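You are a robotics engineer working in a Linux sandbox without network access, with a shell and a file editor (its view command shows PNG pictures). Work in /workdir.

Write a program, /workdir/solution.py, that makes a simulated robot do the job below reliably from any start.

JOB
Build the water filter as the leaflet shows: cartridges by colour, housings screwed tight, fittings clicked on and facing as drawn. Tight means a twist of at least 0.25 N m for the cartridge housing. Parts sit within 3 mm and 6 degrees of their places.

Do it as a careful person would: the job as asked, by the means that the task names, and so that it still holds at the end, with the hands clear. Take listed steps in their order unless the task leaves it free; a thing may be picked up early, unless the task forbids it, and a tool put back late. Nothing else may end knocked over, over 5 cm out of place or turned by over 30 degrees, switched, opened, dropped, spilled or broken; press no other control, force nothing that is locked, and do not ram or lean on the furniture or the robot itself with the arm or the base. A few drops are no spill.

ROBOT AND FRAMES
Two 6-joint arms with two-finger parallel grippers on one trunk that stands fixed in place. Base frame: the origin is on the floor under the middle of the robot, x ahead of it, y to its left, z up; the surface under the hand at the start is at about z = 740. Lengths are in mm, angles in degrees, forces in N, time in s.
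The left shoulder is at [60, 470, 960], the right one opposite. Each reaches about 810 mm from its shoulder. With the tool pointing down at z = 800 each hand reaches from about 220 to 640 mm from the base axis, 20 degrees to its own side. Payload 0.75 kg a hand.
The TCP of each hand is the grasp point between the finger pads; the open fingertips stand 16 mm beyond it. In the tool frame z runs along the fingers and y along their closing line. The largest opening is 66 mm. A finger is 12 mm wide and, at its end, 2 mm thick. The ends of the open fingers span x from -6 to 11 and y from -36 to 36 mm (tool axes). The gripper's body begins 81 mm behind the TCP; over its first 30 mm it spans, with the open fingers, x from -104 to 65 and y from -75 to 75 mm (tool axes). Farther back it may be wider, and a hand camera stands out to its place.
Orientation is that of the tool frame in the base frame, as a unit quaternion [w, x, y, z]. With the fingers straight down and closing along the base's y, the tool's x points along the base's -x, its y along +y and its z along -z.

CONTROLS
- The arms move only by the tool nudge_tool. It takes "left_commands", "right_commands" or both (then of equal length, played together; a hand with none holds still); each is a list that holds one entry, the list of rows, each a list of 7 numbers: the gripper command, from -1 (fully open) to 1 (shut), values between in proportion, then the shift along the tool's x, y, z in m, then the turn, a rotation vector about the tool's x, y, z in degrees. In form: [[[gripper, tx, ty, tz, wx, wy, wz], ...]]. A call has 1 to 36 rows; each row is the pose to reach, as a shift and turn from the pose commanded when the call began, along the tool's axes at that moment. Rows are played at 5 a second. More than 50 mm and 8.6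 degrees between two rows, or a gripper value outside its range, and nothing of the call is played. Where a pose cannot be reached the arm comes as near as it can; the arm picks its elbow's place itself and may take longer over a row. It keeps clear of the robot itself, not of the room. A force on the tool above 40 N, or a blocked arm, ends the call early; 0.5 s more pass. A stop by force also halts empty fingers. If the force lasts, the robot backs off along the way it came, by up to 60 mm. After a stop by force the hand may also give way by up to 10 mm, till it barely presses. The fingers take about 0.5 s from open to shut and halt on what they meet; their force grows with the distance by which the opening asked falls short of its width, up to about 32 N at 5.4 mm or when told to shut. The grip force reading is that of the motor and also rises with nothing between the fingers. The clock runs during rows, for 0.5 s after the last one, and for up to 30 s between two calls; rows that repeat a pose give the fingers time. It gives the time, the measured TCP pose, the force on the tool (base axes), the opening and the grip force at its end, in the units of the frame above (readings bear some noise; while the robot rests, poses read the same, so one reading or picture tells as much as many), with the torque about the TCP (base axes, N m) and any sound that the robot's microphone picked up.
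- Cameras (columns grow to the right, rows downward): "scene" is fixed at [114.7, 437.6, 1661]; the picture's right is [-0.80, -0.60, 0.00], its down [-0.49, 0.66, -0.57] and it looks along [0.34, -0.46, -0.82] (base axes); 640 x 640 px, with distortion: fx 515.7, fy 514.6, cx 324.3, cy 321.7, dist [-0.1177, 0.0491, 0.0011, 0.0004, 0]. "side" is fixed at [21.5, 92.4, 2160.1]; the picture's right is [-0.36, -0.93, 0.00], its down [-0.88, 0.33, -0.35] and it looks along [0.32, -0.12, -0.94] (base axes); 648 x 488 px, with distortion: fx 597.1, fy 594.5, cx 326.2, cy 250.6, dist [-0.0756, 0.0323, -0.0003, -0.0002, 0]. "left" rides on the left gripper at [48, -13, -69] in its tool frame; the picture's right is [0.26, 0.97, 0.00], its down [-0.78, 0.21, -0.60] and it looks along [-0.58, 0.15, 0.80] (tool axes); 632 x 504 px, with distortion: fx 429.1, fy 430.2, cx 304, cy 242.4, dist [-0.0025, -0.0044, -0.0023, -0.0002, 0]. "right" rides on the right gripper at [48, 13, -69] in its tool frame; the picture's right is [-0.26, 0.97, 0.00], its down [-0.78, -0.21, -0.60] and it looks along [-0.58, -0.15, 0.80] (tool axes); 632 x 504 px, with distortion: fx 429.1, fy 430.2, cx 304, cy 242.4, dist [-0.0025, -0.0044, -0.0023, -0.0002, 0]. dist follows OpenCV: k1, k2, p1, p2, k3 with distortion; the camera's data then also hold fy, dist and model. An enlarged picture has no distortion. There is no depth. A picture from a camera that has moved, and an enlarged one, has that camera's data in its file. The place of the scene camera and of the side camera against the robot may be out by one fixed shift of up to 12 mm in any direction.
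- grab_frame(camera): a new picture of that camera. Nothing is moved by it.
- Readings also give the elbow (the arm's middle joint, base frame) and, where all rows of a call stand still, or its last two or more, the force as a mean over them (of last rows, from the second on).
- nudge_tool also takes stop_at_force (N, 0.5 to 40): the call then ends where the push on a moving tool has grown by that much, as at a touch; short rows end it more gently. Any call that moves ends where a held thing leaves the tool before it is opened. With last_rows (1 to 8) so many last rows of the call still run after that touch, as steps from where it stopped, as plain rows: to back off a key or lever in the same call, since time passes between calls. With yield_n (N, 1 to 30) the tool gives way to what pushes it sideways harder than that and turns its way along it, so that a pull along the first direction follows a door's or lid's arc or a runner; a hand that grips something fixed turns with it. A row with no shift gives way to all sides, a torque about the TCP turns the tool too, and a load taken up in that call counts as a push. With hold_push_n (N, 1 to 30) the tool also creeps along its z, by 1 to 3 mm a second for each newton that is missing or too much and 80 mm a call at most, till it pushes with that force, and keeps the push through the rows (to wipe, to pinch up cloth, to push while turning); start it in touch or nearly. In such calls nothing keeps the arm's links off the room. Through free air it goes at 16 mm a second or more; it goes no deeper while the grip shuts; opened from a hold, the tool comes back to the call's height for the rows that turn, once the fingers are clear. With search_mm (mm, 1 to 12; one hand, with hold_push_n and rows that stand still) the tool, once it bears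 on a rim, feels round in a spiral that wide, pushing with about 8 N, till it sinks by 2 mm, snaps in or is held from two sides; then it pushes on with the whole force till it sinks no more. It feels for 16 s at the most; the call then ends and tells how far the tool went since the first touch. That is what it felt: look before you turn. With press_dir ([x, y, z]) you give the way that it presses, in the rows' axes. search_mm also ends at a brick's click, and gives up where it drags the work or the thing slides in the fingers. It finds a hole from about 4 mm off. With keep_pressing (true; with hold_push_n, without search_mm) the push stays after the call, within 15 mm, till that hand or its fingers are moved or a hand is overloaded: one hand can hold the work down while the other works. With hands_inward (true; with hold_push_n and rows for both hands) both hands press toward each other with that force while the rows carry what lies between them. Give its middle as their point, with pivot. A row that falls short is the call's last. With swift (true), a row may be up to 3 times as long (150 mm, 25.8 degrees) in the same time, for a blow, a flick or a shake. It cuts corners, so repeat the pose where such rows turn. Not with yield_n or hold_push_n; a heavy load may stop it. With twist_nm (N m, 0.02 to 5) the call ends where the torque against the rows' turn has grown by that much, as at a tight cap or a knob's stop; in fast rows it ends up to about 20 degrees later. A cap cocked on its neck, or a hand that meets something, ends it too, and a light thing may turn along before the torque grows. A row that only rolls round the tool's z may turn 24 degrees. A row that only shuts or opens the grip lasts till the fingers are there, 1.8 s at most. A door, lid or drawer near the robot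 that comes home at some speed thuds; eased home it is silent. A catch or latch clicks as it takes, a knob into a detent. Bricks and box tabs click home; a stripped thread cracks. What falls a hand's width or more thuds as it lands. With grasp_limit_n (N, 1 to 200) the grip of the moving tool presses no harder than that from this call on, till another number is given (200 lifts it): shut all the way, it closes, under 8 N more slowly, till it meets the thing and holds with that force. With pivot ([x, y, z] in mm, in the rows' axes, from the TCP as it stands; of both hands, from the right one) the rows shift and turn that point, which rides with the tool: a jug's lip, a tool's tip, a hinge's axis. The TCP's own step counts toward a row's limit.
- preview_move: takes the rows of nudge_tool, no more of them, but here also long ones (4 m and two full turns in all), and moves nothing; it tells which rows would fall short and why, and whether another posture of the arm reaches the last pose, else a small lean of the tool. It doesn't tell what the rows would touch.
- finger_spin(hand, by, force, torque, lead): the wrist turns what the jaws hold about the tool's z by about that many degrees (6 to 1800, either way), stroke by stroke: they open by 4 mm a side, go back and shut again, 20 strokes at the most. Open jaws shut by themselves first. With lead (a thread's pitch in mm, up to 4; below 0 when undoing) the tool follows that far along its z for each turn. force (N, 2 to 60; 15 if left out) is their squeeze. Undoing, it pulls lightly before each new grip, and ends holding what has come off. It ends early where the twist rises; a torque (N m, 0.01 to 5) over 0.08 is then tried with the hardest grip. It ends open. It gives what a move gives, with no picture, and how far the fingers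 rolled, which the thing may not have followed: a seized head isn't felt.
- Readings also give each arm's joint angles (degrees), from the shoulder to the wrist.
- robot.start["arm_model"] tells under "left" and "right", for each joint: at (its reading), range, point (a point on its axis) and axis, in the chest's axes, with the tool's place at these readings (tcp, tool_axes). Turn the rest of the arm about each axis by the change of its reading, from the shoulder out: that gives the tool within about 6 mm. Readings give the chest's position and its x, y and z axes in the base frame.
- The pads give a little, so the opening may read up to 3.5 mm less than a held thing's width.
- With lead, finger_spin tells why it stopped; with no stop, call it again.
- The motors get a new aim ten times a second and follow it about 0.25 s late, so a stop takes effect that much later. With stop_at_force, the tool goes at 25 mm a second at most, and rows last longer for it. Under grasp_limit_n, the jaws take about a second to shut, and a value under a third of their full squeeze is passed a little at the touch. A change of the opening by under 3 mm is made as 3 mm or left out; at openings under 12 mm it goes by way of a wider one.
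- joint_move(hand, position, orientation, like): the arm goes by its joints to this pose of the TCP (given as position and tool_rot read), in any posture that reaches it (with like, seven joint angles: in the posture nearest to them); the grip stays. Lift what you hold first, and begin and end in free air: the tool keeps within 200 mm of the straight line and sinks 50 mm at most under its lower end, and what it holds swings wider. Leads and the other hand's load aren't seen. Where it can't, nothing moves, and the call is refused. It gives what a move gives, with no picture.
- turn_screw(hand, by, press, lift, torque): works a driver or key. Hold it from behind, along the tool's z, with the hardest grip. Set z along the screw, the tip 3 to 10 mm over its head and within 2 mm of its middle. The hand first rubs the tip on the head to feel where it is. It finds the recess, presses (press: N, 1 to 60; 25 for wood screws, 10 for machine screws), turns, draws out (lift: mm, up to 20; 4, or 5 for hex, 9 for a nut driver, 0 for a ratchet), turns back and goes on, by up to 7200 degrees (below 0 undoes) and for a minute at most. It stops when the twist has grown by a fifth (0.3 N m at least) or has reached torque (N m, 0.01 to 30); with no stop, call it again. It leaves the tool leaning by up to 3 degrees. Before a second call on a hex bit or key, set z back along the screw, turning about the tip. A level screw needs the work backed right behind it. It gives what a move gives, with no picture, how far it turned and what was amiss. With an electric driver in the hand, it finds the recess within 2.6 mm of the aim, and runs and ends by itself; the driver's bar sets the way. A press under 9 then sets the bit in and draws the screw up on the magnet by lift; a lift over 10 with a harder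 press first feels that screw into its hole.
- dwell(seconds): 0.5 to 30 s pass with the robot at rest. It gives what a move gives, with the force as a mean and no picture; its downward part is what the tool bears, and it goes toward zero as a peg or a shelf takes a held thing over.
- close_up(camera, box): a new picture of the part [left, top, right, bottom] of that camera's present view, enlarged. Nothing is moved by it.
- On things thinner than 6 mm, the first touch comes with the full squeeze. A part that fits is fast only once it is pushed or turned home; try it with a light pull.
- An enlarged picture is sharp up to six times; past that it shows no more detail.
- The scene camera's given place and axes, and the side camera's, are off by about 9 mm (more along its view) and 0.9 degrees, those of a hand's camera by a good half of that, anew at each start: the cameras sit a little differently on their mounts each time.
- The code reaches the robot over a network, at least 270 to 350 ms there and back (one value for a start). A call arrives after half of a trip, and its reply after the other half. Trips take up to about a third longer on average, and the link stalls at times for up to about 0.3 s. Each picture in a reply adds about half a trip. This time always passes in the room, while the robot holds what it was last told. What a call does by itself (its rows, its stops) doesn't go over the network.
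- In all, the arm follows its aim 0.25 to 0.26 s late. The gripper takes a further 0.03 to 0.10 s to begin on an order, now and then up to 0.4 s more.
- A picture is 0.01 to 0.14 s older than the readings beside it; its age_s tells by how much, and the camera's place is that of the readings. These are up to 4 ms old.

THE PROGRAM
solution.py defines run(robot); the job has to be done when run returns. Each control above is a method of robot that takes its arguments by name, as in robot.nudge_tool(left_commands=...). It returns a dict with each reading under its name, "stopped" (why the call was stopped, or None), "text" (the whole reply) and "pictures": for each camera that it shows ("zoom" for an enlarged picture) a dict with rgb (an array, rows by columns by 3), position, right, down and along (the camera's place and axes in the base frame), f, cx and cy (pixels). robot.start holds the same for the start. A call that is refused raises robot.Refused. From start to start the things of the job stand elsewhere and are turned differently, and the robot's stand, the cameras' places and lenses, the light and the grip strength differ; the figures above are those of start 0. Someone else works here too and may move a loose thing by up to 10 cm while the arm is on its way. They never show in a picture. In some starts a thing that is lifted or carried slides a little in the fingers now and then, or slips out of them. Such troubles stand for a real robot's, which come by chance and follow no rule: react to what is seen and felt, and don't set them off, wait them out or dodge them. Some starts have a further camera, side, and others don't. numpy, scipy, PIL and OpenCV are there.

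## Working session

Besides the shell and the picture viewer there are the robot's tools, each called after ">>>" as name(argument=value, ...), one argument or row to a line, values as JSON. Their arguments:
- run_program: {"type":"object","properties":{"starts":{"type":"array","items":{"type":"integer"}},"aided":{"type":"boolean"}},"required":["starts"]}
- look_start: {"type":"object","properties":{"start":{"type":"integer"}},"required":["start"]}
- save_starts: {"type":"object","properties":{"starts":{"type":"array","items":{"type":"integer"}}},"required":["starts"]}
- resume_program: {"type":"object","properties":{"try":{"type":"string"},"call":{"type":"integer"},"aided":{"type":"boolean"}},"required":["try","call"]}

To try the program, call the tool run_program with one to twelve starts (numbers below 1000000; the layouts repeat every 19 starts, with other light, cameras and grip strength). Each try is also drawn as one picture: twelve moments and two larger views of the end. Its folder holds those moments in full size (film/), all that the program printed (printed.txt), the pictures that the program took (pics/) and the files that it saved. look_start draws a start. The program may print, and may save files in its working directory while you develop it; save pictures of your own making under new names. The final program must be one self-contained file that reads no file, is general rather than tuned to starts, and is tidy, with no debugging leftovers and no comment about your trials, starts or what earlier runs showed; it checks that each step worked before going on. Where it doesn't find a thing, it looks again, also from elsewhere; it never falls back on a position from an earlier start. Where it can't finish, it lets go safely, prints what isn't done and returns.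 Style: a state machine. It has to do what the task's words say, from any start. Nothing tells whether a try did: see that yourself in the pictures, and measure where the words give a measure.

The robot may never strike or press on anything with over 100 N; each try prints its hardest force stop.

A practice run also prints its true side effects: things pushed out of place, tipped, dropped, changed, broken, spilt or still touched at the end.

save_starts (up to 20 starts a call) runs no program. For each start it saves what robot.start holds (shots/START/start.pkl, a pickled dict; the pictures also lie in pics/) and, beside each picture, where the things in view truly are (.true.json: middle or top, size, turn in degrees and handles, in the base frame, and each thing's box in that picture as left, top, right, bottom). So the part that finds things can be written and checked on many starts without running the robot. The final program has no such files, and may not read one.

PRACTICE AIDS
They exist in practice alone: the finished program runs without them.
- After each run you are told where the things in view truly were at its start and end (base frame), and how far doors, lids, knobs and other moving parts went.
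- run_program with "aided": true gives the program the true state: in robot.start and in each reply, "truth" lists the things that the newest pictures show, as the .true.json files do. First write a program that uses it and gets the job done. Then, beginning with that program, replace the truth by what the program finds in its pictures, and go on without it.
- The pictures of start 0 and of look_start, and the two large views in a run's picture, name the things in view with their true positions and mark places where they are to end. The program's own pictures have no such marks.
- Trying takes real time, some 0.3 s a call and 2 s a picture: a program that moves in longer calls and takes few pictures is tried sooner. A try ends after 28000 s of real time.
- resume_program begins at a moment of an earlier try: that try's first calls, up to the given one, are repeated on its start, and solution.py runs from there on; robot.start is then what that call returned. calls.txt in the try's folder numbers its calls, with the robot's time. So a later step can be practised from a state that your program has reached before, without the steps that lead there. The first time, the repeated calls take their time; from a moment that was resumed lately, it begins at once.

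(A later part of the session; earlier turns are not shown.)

View /workdir/v/a.png

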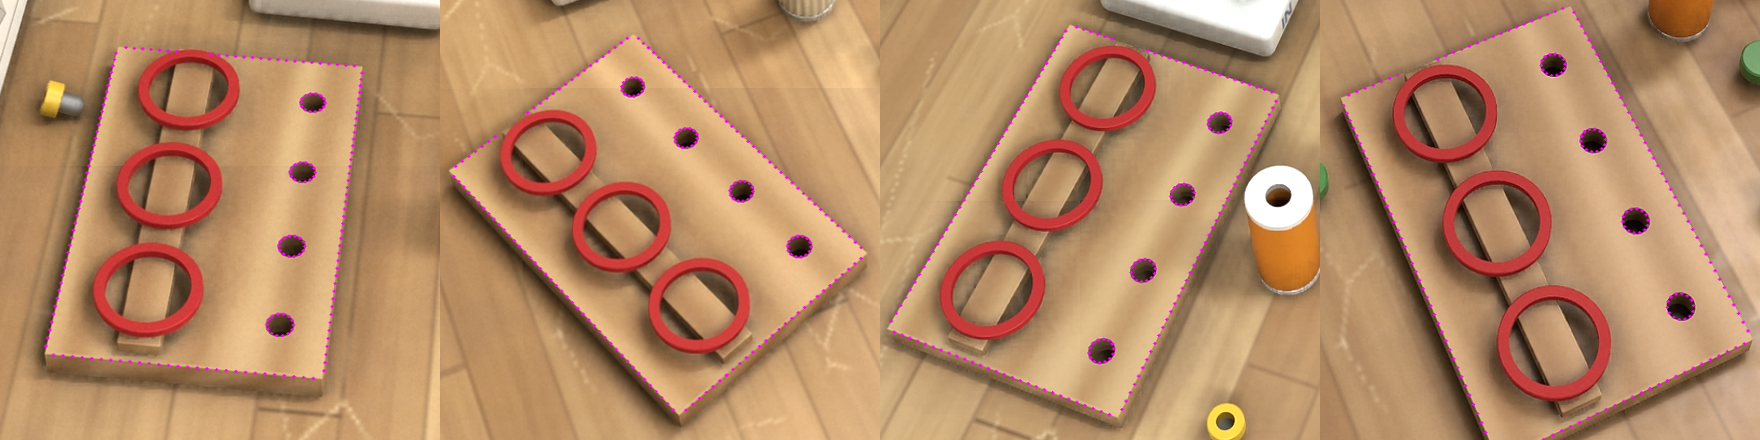

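```bash
cd /workdir && wc -l src/*.py dev/*.py && cat src/a_geometry.py src/b_shapes.py
```

```text
  160 src/a_geometry.py
  181 src/b_shapes.py
  129 src/c_parts.py
  152 src/d_vision.py
   54 src/e_search.py
  173 src/f_arm.py
   40 src/g_calibration.py
   29 dev/cal1.py
   16 dev/core.py
   23 dev/e1.py
   20 dev/e2.py
   20 dev/e3.py
   40 dev/e4.py
   15 dev/e5.py
   29 dev/e6.py
   36 dev/errfit.py
   10 dev/errs.py
   67 dev/fitbase.py
   50 dev/fitparts.py
   49 dev/kin0.py
   16 dev/mont.py
   10 dev/ortho.py
   27 dev/surv.py
   21 dev/t.py
   78 dev/vis0.py
  108 dev/x0.py
   19 dev/x1.py
 1572 total
"""Builds the water filter of the leaflet with two arms.

Lengths are in mm and angles in degrees. A pose is a 4 x 4 matrix.
"""
from functools import lru_cache

import cv2
import numpy as np
from scipy.optimize import least_squares
from scipy.spatial import ConvexHull
from scipy.spatial.transform import Rotation

TABLE = 740.0
X, Y, Z = np.eye(3)
HANDS = ("left", "right")


# ---------------------------------------------------------------- geometry

def norm(v):
    return np.linalg.norm(v, axis=-1)


def unit(v):
    v = np.asarray(v, float)
    return v / (norm(v)[..., None] + 1e-12)


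def dot(a, b):
    return (a * b).sum(-1)


def angle(a, b):
    return np.degrees(np.arccos(np.clip(dot(unit(a), unit(b)), -1, 1)))


def wrap(degrees):
    return (degrees + 180) % 360 - 180


def rot(vector):
    """Rotation matrix of a rotation vector."""
    return Rotation.from_rotvec(np.radians(vector)).as_matrix()


def rot_vector(R):
    return np.degrees(Rotation.from_matrix(R[..., :3, :3]).as_rotvec())


def about(axis, degrees):
    """Rotation matrices about axis 0, 1 or 2."""
    a = np.radians(degrees)
    i, j = (axis + 1) % 3, (axis + 2) % 3
    R = np.zeros(np.shape(a) + (3, 3))
    R[..., axis, axis] = 1
    R[..., i, i] = R[..., j, j] = np.cos(a)
    R[..., j, i] = np.sin(a)
    R[..., i, j] = -np.sin(a)
    return R


def pose(p=(0, 0, 0), R=np.eye(3)):
    T = np.zeros(np.broadcast_shapes(np.shape(p)[:-1], np.shape(R)[:-2]) + (4, 4))
    T[..., :3, :3], T[..., :3, 3], T[..., 3, 3] = R, p, 1
    return T


def inverse(T):
    R = np.swapaxes(T[..., :3, :3], -1, -2)
    return pose(-(R @ T[..., :3, 3:])[..., 0], R)


def apply(T, points):
    points = np.asarray(points, float)
    if points.ndim == 1:
        return T[..., :3, :3] @ points + T[..., :3, 3]
    return points @ np.swapaxes(T[..., :3, :3], -1, -2) + T[..., None, :3, 3]


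def shifted(T, shift):
    return pose(shift) @ T


def moved(T, step, centre):
    """T shifted by step[:3] and turned by step[3:] about a point, in world axes."""
    R = rot(step[3:])
    return pose(centre + step[:3] - R @ centre, R) @ T


def difference(A, B, point=(0, 0, 0)):
    """The shift of a body point and the turn that lead from pose A to pose B."""
    turn = B[..., :3, :3] @ np.swapaxes(A[..., :3, :3], -1, -2)
    return np.concatenate([apply(B, point) - apply(A, point), rot_vector(turn)], -1)


def align(a, b):
    """The smallest rotation that takes direction a to direction b."""
    axis = np.cross(a, b)
    if norm(axis) < 1e-9:
        axis = np.cross(a, [0.3, 0.5, 0.8])
    return rot(unit(axis) * angle(a, b))


def heading(v):
    return np.degrees(np.arctan2(v[..., 1], v[..., 0]))


# ---------------------------------------------------------------- kinematics

SHOULDER = {"left": np.array([60.0, 470, 960]), "right": np.array([60.0, -470, 960])}
MIRROR = {"left": np.array([-1, 1, 1, -1, 1, -1]), "right": np.ones(6)}
UPPER_ARM, FOREARM, HAND_LENGTH = np.hypot(300, 60), 300.0, 199.8
ELBOW_SET = np.degrees(np.arctan2(60, 300))
FLANGE = about(1, 90.0)
JOINT_RANGE = np.array([[-115, 115], [-80, 68], [12, 165], [-150, 150], [8, 123], [-172, 172]])


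def chain(hand, q):
    """Tool pose, elbow, wrist and the six joint axes for joint angles q."""
    q = np.asarray(q, float) * MIRROR[hand]
    waist = about(2, q[..., 0])
    elbow = SHOULDER[hand] + (waist @ about(1, q[..., 1] + ELBOW_SET))[..., 2] * UPPER_ARM
    forearm = waist @ about(1, q[..., 1] + q[..., 2] - 90)
    wrist = elbow + forearm[..., 0] * FOREARM
    rolled = forearm @ about(0, q[..., 3])
    R = rolled @ about(1, q[..., 4]) @ about(0, q[..., 5]) @ FLANGE
    axes = np.stack([waist[..., 2], waist[..., 1], waist[..., 1],
                     forearm[..., 0], rolled[..., 1], R[..., 2]], -2)
    return pose(wrist + R[..., 2] * HAND_LENGTH, R), elbow, wrist, axes * MIRROR[hand][:, None]


def forward(hand, q):
    return chain(hand, q)[0]


def jacobian(hand, q):
    """Tool shift and turn for each degree of each joint."""
    T, elbow, wrist, axes = chain(hand, q)
    points = np.array([SHOULDER[hand]] * 2 + [elbow] + [wrist] * 3)
    return np.hstack([np.radians(np.cross(axes, T[:3, 3] - points)), axes]).T


def joints_for(hand, T):
    """Elbow-up joint angles for tool poses; NaN where the arm is too short."""
    w = T[..., :3, 3] - T[..., :3, 2] * HAND_LENGTH - SHOULDER[hand]
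    span, out = norm(w), norm(w[..., :2])
    cosine = (UPPER_ARM ** 2 + span ** 2 - FOREARM ** 2) / (2 * UPPER_ARM * span)
    upper = np.arctan2(out, w[..., 2]) - np.arccos(np.where(abs(cosine) <= 1, cosine, np.nan))
    pitch = np.degrees(np.arctan2(UPPER_ARM * np.cos(upper) - w[..., 2], out - UPPER_ARM * np.sin(upper)))
    lift = np.degrees(upper) - ELBOW_SET
    M = about(1, -pitch) @ about(2, -heading(w)) @ T[..., :3, :3] @ FLANGE.T
    wrist = np.degrees([np.arctan2(M[..., 1, 0], -M[..., 2, 0]), np.arccos(np.clip(M[..., 0, 0], -1, 1)),
                        np.arctan2(M[..., 0, 1], M[..., 0, 2])])
    return np.stack([heading(w), lift, pitch + 90 - lift, *wrist], -1) * MIRROR[hand]


def joint_margin(q):
    """How far the joints are from the ends of their working range."""
    margin = np.minimum(q - JOINT_RANGE[:, 0], JOINT_RANGE[:, 1] - q).min(-1)
    return np.nan_to_num(margin, nan=-99.0)


# ---------------------------------------------------------------- shapes

class Cylinder:
    """A solid or hollow cylinder along the z of its frame."""

    def __init__(self, frame, radius, low, high, bore=0.0):
        self.into = inverse(frame @ pose(Z * (low + high) / 2))
        self.radius, self.half, self.bore = radius, (high - low) / 2, bore

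    def distance(self, points):
        p = apply(self.into, points)
        a, b = np.hypot(p[..., 0], p[..., 1]) - self.radius, abs(p[..., 2]) - self.half
        return np.hypot(np.maximum(a, 0), np.maximum(b, 0)) + np.minimum(np.maximum(a, b), 0)

    def hides(self, points, eye, grow):
        p = apply(self.into, points)
        d = apply(self.into, eye) - p + 1e-7
        a, b = dot(d[:, :2], d[:, :2]), dot(p[:, :2], d[:, :2])
        square = b * b - a * (dot(p[:, :2], p[:, :2]) - (self.radius + grow) ** 2)
        root = np.sqrt(np.maximum(square, 0))
        ends = (np.array([[-1], [1]]) * (self.half + grow) - p[:, 2]) / d[:, 2]
        enter = np.maximum(np.maximum((-b - root) / a, ends.min(0)), 0)
        leave = np.minimum(np.minimum((-b + root) / a, ends.max(0)), 1)
        hit = (square > 0) & (enter < leave)
        if self.bore:
            widest = np.maximum(*(norm(p[:, :2] + d[:, :2] * t[:, None]) for t in (enter, leave)))
            hit &= widest > self.bore - grow
        return hit

    def surface(self, spacing):
        count = max(6, int(2 * np.pi * self.radius / spacing))
        ring = about(2, np.arange(count) * 360 / count)[..., 0] * self.radius
        levels = np.linspace(-self.half, self.half, int(2 * self.half / spacing) + 2)
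        points = [ring + Z * z for z in levels] + [[Z * self.half, -Z * self.half]]
        return apply(inverse(self.into), np.vstack(points))


class Hull:
    """The convex hull of some corners."""

    def __init__(self, corners):
        self.corners = np.array(corners, float)
        self.planes = np.unique(ConvexHull(self.corners).equations.round(5), axis=0)

    @classmethod
    def box(cls, xs, ys, zs):
        return cls([(x, y, z) for x in xs for y in ys for z in zs])

    def distance(self, points):
        return (points @ self.planes[:, :3].T + self.planes[:, 3]).max(-1)

    def hides(self, points, eye, grow):
        height = points @ self.planes[:, :3].T + self.planes[:, 3] - grow
        rate = (eye - points) @ self.planes[:, :3].T + 1e-7
        enter = np.where(rate < 0, -height / rate, 0).max(1)
        leave = np.where(rate > 0, -height / rate, 1).min(1)
        return np.maximum(enter, 0) < np.minimum(leave, 1)

    def surface(self, spacing):
        points = []
        for i, a in enumerate(self.corners):
            for b in self.corners[:i]:
                points.append(np.linspace(a, b, int(norm(a - b) / spacing) + 2))
        points = np.vstack(points)
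        points = points[self.distance(points) > -0.5]
        order = np.argsort(norm(points[:, None] - self.corners).min(1), kind="stable")
        first = np.unique(np.floor(points[order] / spacing), axis=0, return_index=True)[1]
        return points[order][first]


class Shape:
    """A rigid thing: edges by which it is seen, and solids that hide and collide."""

    def __init__(self, spacing=3.0, solids=()):
        self.spacing = spacing
        self.solids, self._rims, self._limbs = list(solids), [], []

    def _count(self, length, least):
        return max(least, int(length / self.spacing))

    def rim(self, points, along, faces, outward, colour, crease, convex=True):
        """Edge points between two faces; a crease shows even where it is no outline."""
        columns = [points, along, *faces, outward, [COLOURS.index(colour), crease, convex]]
        self._rims.append(np.stack([np.broadcast_to(c, points.shape) for c in columns], 1))

    def limb(self, a, b, radii, colour, least=1, facing=np.zeros(3)):
        """The two outlines of a cone from a to b, where they face the given way."""
        length = norm(b - a)
        count = self._count(length, least)
        t = (np.arange(count)[:, None] + 0.5) / count
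        slope = (radii[0] - radii[1]) / np.hypot(length, radii[0] - radii[1])
        for side in (1, -1):
            data = np.hstack([radii[0] + t * (radii[1] - radii[0]), t * 0 + slope, t * 0 + side])
            columns = [a + t * (b - a), unit(b - a), facing, data, [COLOURS.index(colour)] * 3]
            self._limbs.append(np.stack([np.broadcast_to(c, data.shape) for c in columns], 1))

    def lathe(self, profile, colour, frame=np.eye(4), creases=(), bore=0.0):
        """A turned body; the profile is (radius, height) from below, round the outside, to above."""
        profile = np.array(profile, float)
        steps = np.diff(profile, axis=0)
        normals = unit(np.c_[steps[:, 1], -steps[:, 0]])
        axis = frame[:3, 2]
        for i, (radius, height) in enumerate(profile[1:-1], 1):
            count = self._count(2 * np.pi * round(radius), 14)
            out = about(2, 5 + np.arange(count) * 360 / count)[..., 0] @ frame[:3, :3].T
            faces = [out * n[0] + axis * n[1] for n in normals[i - 1:i + 1]]
            convex = steps[i - 1, 0] * steps[i, 1] > steps[i - 1, 1] * steps[i, 0]
            self.rim(apply(frame, Z * height) + out * radius, np.cross(axis, out), faces,
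                     faces[0] + faces[1], colour, i in creases, convex)
        for a, b in zip(profile, profile[1:]):
            if b[1] - a[1] > 1.6:
                self.limb(apply(frame, Z * a[1]), apply(frame, Z * b[1]), (a[0], b[0]), colour)
                self.solids.append(Cylinder(frame, (a[0] + b[0]) / 2, a[1], b[1], bore))
        return self

    def tube(self, path, radius, colour):
        path = np.array(path, float)
        for a, b in zip(path, path[1:]):
            self.limb(a, b, (radius, radius), colour)
            self.solids.append(Cylinder(pose(a, align(Z, b - a)), radius, 0, norm(b - a)))
        return self

    def patch(self, corners, colour):
        """A flat marking, its corners anticlockwise."""
        corners = np.array(corners, float)
        up = unit(np.cross(corners[1] - corners[0], corners[2] - corners[1]))
        for a, b in zip(corners, np.roll(corners, -1, 0)):
            count = self._count(norm(b - a), 3)
            points = a + (np.arange(count)[:, None] + 1) / (count + 1) * (b - a)
            self.rim(points, unit(b - a), (up, up), np.cross(unit(b - a), up), colour, True)
        return self

    def block(self, xs, ys, zs, colour):
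        """A box with the four edges of its top."""
        corners = np.array([(xs[i], ys[j], zs[1]) for i, j in ((0, 0), (1, 0), (1, 1), (0, 1))], float)
        for a, b in zip(corners, np.roll(corners, -1, 0)):
            out = np.cross(unit(b - a), Z)
            points = np.linspace(a, b, self._count(norm(b - a), 3) + 2)[1:-1]
            self.rim(points, unit(b - a), (Z, out), Z + out, colour, True)
        self.solids.append(Hull.box(xs, ys, zs))
        return self

    def finish(self):
        self.rims = np.concatenate(self._rims or [np.zeros((0, 6, 3))]).transpose(1, 0, 2)
        self.limbs = np.concatenate(self._limbs or [np.zeros((0, 5, 3))]).transpose(1, 0, 2)
        self.cloud = np.vstack([solid.surface(9.0) for solid in self.solids])
        self.centre = (self.cloud.min(0) + self.cloud.max(0)) / 2
        self.size = norm(self.cloud - self.centre).max()
        return self

    def distance(self, points):
        return np.min([solid.distance(points) for solid in self.solids], 0)

    def hides(self, points, eye, grow):
        return np.any([solid.hides(points, eye, grow) for solid in self.solids], 0)

    def edges(self, eye):
        """All edge samples: place, tangent, outward, colour, and whether the eye sees them."""
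        points, along, first, second, outward, flags = self.rims
        front = [dot(eye - points, face) > 0 for face in (first, second)]
        shown = ((front[0] != front[1]) & (flags[:, 2] > 0)) | (front[0] & front[1] & (flags[:, 1] > 0))
        middle, axis, facing, data, colour = self.limbs
        radius, slope, side = data.T[..., None]
        level = dot(eye - middle, axis)[:, None]
        toward = eye - middle - axis * level
        flat = np.sqrt(1 - slope ** 2)
        cosine = (radius - slope * level / flat) / (norm(toward)[:, None] + 1e-9)
        sine = np.sqrt(np.maximum(1 - cosine ** 2, 0))
        out = unit(toward) * cosine + np.cross(axis, unit(toward)) * sine * side
        points = np.vstack([points, middle + out * radius])
        shown = np.r_[shown, (sine[:, 0] > 0) & (dot(out, facing) >= 0)]
        shown[shown] = ~self.hides(points[shown], eye, -0.4)
        return (points, np.vstack([along, axis * flat - out * slope]),
                np.vstack([outward, out * flat + axis * slope]),
                np.r_[flags[:, 0], colour[:, 0]].astype(int), shown)


COLOURS = ["any", "red", "green", "blue", "yellow", "brass", "orange", "cream", "white", "grey", "black",
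           "glass", "chrome", "wood", "paper"]
```

```bash
cd /workdir && cat src/c_parts.py src/d_vision.py
```

```text
# ---------------------------------------------------------------- the kit

DECK = 30.0
STATIONS = {"sediment": -84.0, "carbon": 0.0, "resin": 84.0}
WRAPS = {"sediment": "cream", "carbon": "black", "resin": "orange"}
INLET, GAUGE_PIN, TAP_PIN, CAP_PIN = (-152, 30), (-152, -30), (152, 30), (152, -30)


def pin(radius, low, high, bevel=0.8):
    return [(0, low), (radius, low), (radius, high - bevel), (radius - bevel, high), (0, high)]


def base_shape():
    shape = Shape(4.0)
    for name, x in STATIONS.items():
        shape.lathe(pin(21.2, 0, 14.6), "grey", pose([x, 0, DECK]))
        shape.lathe(pin(6.27, 14.6, 30.8, 1.2), "grey", pose([x, 0, DECK]))
        shape.patch([(x + a, b, DECK + 0.2) for a, b in ((-20.1, -50), (20.1, -50), (20.1, -35.8), (-20.1, -35.8))],
                    WRAPS[name])
    shape.lathe(pin(6.8, 0, 15.8), "brass", pose([*GAUGE_PIN, DECK]))
    shape.lathe(pin(10.35, 0, 14.8)[:-1] + [(6.15, 14.8), (6.15, 10)], "grey", pose([*INLET, DECK]), [4])
    for place in (TAP_PIN, CAP_PIN):
        shape.lathe(pin(6.8, 0, 23.8), "grey", pose([*place, DECK]))
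    for out, half, length in ((X, 179.6, 48), (-X, 179.6, 48), (Y, 57.6, 170), (-Y, 57.6, 170)):
        middle, along = out * (half - 5.3) + Z * (DECK - 5.3), np.cross(Z, out) * length
        shape.limb(middle - along, middle + along, (5.3, 5.3), "white", facing=out + Z * 0.8)
    shape.solids.append(Hull([(x * (180 - cut), y * (58 - cut), z) for x in (1, -1) for y in (1, -1)
                              for cut, z in ((0.5, 0), (0.5, DECK - 5.5), (5.5, DECK))]))
    return shape.finish()


def cartridge_shape(colour):
    return (Shape().lathe([(6.8, 4), (6.8, 0), (17.4, 0), (18, 0.6), (18, 4.7), (0, 4.7)], "white", creases=[1])
            .lathe([(17.9, 4.7), (17.9, 80.1)], colour)
            .lathe([(0, 80.1), (18, 80.1), (18, 84.2), (17.4, 84.8), (6.8, 84.8), (6.8, 81)], "white", creases=[4])
            .finish())


def housing_shape():
    return (Shape(4.0).lathe([(21.6, 3), (21.6, 0), (26.9, 0), (27.7, 0.8), (27.7, 14), (0, 14)], "blue", creases=[1])
            .lathe([(25.2, 14), (25.2, 91.3)], "glass")
            .lathe([(0, 91.3), (27.5, 91.3), (27.5, 109.2), (16, 112), (0, 113.2)], "blue").finish())


def gauge_shape():
    return (Shape(2.5).lathe([(7.3, 3), (7.3, 0), (12.5, 0), (13, 0.5), (13, 17.6), (11.3, 17.6), (6.1, 27.5)],
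                             "brass", creases=[1])
            .lathe([(0, -8), (20.9, -8), (20.9, 6.2), (19, 8.1), (0, 8.1)], "black", pose([0, 0, 45], about(0, -90)))
            .finish())


def elbow_shape():
    nozzle = pose([0, 0, 33.8], about(1, -90))
    return (Shape(2.0).lathe([(10.9, 3), (10.9, 0), (15, 0), (15.5, 0.5), (15.5, 37.9), (10.9, 43.9), (0, 43.9)],
                             "grey", creases=[1])
            .lathe([(8, 13), (8, 28), (0, 28)], "grey", nozzle)
            .lathe([(6.8, 28), (6.8, 31.8), (0, 31.8)], "blue", nozzle).finish())


def faucet_shape():
    path = [(0, 32.6), (0, 92), (1.1, 103.1), (4.8, 111.2), (15, 119.5), (25, 123.4), (42.2, 123.8), (54, 122.2),
            (62.3, 114.8), (65.3, 107.6), (65.5, 96.9), (65.5, 83.7)]
    return (Shape().lathe([(7.2, 3), (7.2, 0), (15.5, 0), (16, 0.5), (16, 28.1), (5.4, 32.6)], "chrome", creases=[1])
            .tube([(x, 0, z) for x, z in path], 5.4, "chrome")
            .lathe([(5.4, -1), (5.4, 0), (0, 0)], "chrome", pose([65.5, 0, 83.7], about(0, 180))).finish())


def leaflet_shape():
    card = [(0, 210, 0), (0, -210, 0), (150, -210, 268), (150, 210, 268)]
    shape = Shape(12.0).patch(card, "paper")
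    shape.solids.append(Hull(card + [(193, y, 0) for y in (210, -210)]))
    return shape.finish()


def rack_shape():
    shape = Shape(5.0).block((-70, 70), (-105, 105), (0, 16), "wood")
    for y in (-75, -25, 25, 75):
        shape.lathe([(9, 16.1), (6.7, 16.1), (6.7, 14)], "wood", pose([-45, y, 0]), [1])
    shape.solids.append(Hull.box((17, 35), (-102, 102), (16, 24)))
    return shape.finish()


SHAPES = {
    "leaflet": leaflet_shape(),
    "rack": rack_shape(),
    "base": base_shape(),
    **{name: cartridge_shape(colour) for name, colour in WRAPS.items()},
    "housing": housing_shape(),
    "gauge": gauge_shape(),
    "elbow": elbow_shape(),
    "faucet": faucet_shape(),
    "seal": Shape().lathe([(21.9, 1), (21.9, 0), (27.7, 0), (27.7, 4.6), (21.9, 4.6), (21.9, 0), (23, 0)],
                          "red", bore=21.9).finish(),
    "plug": Shape(2.0).lathe([(0, 0), (5.6, 0), (6.2, 0.6), (6.2, 9.8), (11.4, 9.8), (11.4, 18.9), (10.4, 19.9),
                              (0, 19.9)], "green").finish(),
    "strainer": Shape(2.0).lathe([(0, 0), (5.2, 0), (5.8, 0.6), (5.8, 13.3)], "any")
    .lathe([(0, 13.3), (9.8, 13.3), (9.8, 21.4), (9.3, 21.9), (4.8, 21.9), (4.8, 17)], "yellow", creases=[4]).finish(),
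    "cap": Shape(2.5).lathe([(7.3, 3), (7.3, 0), (14.5, 0), (14.5, 21.3), (11, 24.8), (0, 24.8)],
                            "blue", creases=[1]).finish(),
    "collar": Shape(2.5).lathe([(7.3, 4), (7.3, 0), (17.8, 0), (17.8, 9), (7.3, 9), (7.3, 5)],
                               "chrome", creases=[1, 2, 3, 4], bore=7.3).finish(),
    "stand": Shape().lathe([(0, 0), (35, 0), (35, 10.4), (6.7, 10.4), (6.7, 24.7), (0, 24.7)],
                           "chrome", creases=[2]).finish(),
}


OPEN = 66.0
TIP = np.array([3.0, 0, 16])
FINGER = np.array([(x, y, z) for z, xs, ys in (
    (16.3, (-1, 8), (0, 2)), (-30, (-17, 21), (4,)), (-30, (-9, 13), (25,)), (-47, (-24, 28), (5.5,)),
    (-47, (-20, 24), (28.5,)), (-73, (-24, 28), (8, 28.5))) for x in xs for y in ys])


@lru_cache(None)
def fingers_shape(width):
    return Shape(solids=[Hull((FINGER + Y * width / 2) * [1, sign, 1]) for sign in (1, -1)]).finish()


@lru_cache(None)
def hand_shape(hand, width):
    side = 13 if hand == "right" else -13
    return Shape(solids=fingers_shape(width).solids + [
        Hull.box((-25, 24), (-76, 76), (-100, -73)),
        Hull.box((40, 66), (side - 13, side + 13), (-95, -68)),
        Hull.box((-40, 55), (-24, 24), (-135, -95)),
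        Hull.box((-104, -40), (-26, 26), (-140, -95)),
        Cylinder(np.eye(4), 38, -220, -135)]).finish()


# ---------------------------------------------------------------- vision

class View:
    """A picture with the pose of its camera."""

    def __init__(self, picture):
        self.rgb = np.asarray(picture["rgb"])
        self.image = self.rgb.astype(np.float32)
        self.size = np.array(self.rgb.shape[1::-1])
        self.focal = np.array([picture["f"], picture.get("fy", picture["f"])], float)
        self.middle = np.array([picture["cx"], picture["cy"]], float)
        self.lens = np.array(picture.get("dist", np.zeros(5)), float)
        u, _, v = np.linalg.svd(np.array([picture["right"], picture["down"], picture["along"]]).T)
        self.given = pose(picture["position"], u @ v)
        self.pose = self.given
        self.screens = []

    @property
    def eye(self):
        return self.pose[:3, 3]

    def pixels(self, points):
        q = (points - self.eye) @ self.pose[:3, :3]
        x = q[..., :2] / np.maximum(q[..., 2:], 1e-2)
        if self.lens.any():
            k1, k2, p1, p2, k3 = self.lens
            r, a, b = np.minimum(dot(x, x), 2), x[..., 0], x[..., 1]
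            x = x * (1 + r * (k1 + r * (k2 + r * k3)))[..., None] + np.stack(
                [2 * p1 * a * b + p2 * (r + 2 * a * a), p1 * (r + 2 * b * b) + 2 * p2 * a * b], -1)
        return x * self.focal + self.middle

    def rays(self, pixels):
        x = (np.asarray(pixels, float) - self.middle) / self.focal
        x = cv2.undistortPoints(x.reshape(-1, 1, 2), np.eye(3), self.lens)[:, 0]
        return np.c_[x, np.ones(len(x))] @ self.pose[:3, :3].T

    def on_level(self, pixels, height):
        rays = self.rays(pixels)
        return self.eye + rays * (height - self.eye[2]) / np.minimum(rays[:, 2:], -1e-3)

    def scale(self, point):
        """Pixels for each mm at a point."""
        return self.focal[0] / max((point - self.eye) @ self.pose[:3, 2], 10)

    def inside(self, pixels, border=4):
        return ((pixels >= border) & (pixels < self.size - 1 - border)).all(-1)

    def hidden(self, points, others, grow=1.0):
        """Which points lie behind the other things, given as (shape, pose)."""
        hidden = np.zeros(len(points), bool)
        rays = unit(points - self.eye)
        for shape, T in [*others, *self.screens]:
            centre = apply(T, shape.centre) - self.eye
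            near = ~hidden & (norm(np.cross(rays, centre)) < shape.size + 3)
            if near.any():
                into = inverse(T)
                start = points[near] - rays[near] * (grow + 1.5)
                hidden[near] = shape.hides(apply(into, start), apply(into, self.eye), grow)
        return hidden

    def sample(self, pixels):
        pixels = pixels.astype(np.float32)
        return cv2.remap(self.image, pixels[..., 0], pixels[..., 1], cv2.INTER_LINEAR,
                         borderMode=cv2.BORDER_REPLICATE)


class Outline:
    """The edge samples of a shape at a pose that a view should show."""

    def __init__(self, view, shape, T, others=()):
        points, along, outward, colours, shown = shape.edges(apply(inverse(T), view.eye))
        index = np.flatnonzero(shown)
        self.whole = max(len(index), 1)
        points = apply(T, points[index])
        pixels = view.pixels(points)
        keep = view.inside(pixels)
        keep[keep] = ~view.hidden(points[keep], others)
        self.index = index[keep]
        self.points, self.pixels, self.colours = points[keep], pixels[keep], colours[self.index]
        along, outward = (view.pixels(self.points + 0.05 * v[self.index] @ T[:3, :3].T) - self.pixels
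                          for v in (along, outward))
        normals = unit(np.c_[along[:, 1], -along[:, 0]])
        self.normals = normals * np.where(dot(outward, normals) < 0, -1, 1)[:, None]
        self.view = view

    def __len__(self):
        return len(self.index)

    def measure(self, reach):
        """Offset along each normal to the likeliest edge within reach, and its contrast."""
        steps = np.arange(-reach - 2, reach + 3, dtype=float)
        line = self.pixels[:, None] + self.normals[:, None] * steps[:, None]
        along = self.normals[:, None, ::-1] * [1.5, -1.5]
        profile = sum(self.view.sample(line + k * along) for k in (-1, 0, 1)) / 3
        slope = norm(profile[:, 2:] - profile[:, :-2]) * 160 / (profile[:, 1:-1].mean(2) + 40)
        before, here, after = slope[:, :-2], slope[:, 1:-1], slope[:, 2:]
        peaks = here * (here >= after) * (here > before)
        steps = steps[2:-2]
        best = (np.sqrt(np.minimum(peaks, 60)) * np.exp(-(steps / reach) ** 2)).argmax(1)
        pick = np.arange(len(best)), best
        bend = np.minimum(before[pick] - 2 * here[pick] + after[pick], -1e-6)
        return steps[best] + np.clip((before[pick] - after[pick]) / (2 * bend), -1, 1), peaks[pick]

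    def gradient(self, centre):
        """Pixels along each normal for each mm and degree that the shape moves."""
        base = self.pixels
        shift = np.stack([dot(self.view.pixels(self.points + 0.01 * e) - base, self.normals) / 0.01
                          for e in np.eye(3)], 1)
        return np.hstack([shift, np.radians(np.cross(self.points - centre, shift))])


class Fit:
    """A fitted pose, the share of edges that agree with it, and its information matrix."""

    def __init__(self, T, quality=0.0, seen=0.0, information=np.zeros((6, 6))):
        self.pose, self.quality, self.seen, self.information = T, quality, seen, information


def fit_pose(views, shape, T, stiffness, others=(), reach=4.0, anchor=None):
    """Moves a shape onto the edges in the views; stiffness ties it to the anchor pose."""
    anchor = T if anchor is None else anchor
    stiffness = np.diag(stiffness) if np.ndim(stiffness) == 1 else stiffness
    fit = Fit(T)
    for share in (1, 1, 0.7, 0.5, 0.35, 0.25, 0.15, 0.1):
        centre = apply(T, shape.centre)
        rows, whole = [], 0
        for view in views:
            outline = Outline(view, shape, T, others)
            whole += outline.whole
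            if len(outline):
                scale = view.scale(centre)
                span = int(np.clip(reach * share * scale, 3, 30))
                offset, contrast = outline.measure(span)
                fine = max(1.0, 0.3 * scale)
                rows.append(np.c_[outline.gradient(centre), offset, contrast,
                                  offset * 0 + max(span / 4, 0.8 * fine), offset * 0 + fine])
        if sum(map(len, rows)) < 10:
            return Fit(T)
        rows = np.vstack(rows)
        J, (offset, contrast, spread, fine) = rows[:, :6], rows[:, 6:].T
        pull = stiffness @ difference(T, anchor, shape.centre)
        step = np.zeros(6)
        for _ in range(4):
            weight = np.minimum(contrast / 20, 1) / (1 + ((offset - J @ step) / spread) ** 2) / (2 * spread) ** 2
            information = J.T @ (J * weight[:, None])
            step = np.linalg.solve(information + stiffness + 1e-3 * np.eye(6), J.T @ (weight * offset) + pull)
        T = moved(T, step, centre)
        agree = (abs(offset - J @ step) < 1.2 * fine) & (contrast > 6)
        fit = Fit(T, agree.mean(), len(rows) / whole, information)
    return fit
```

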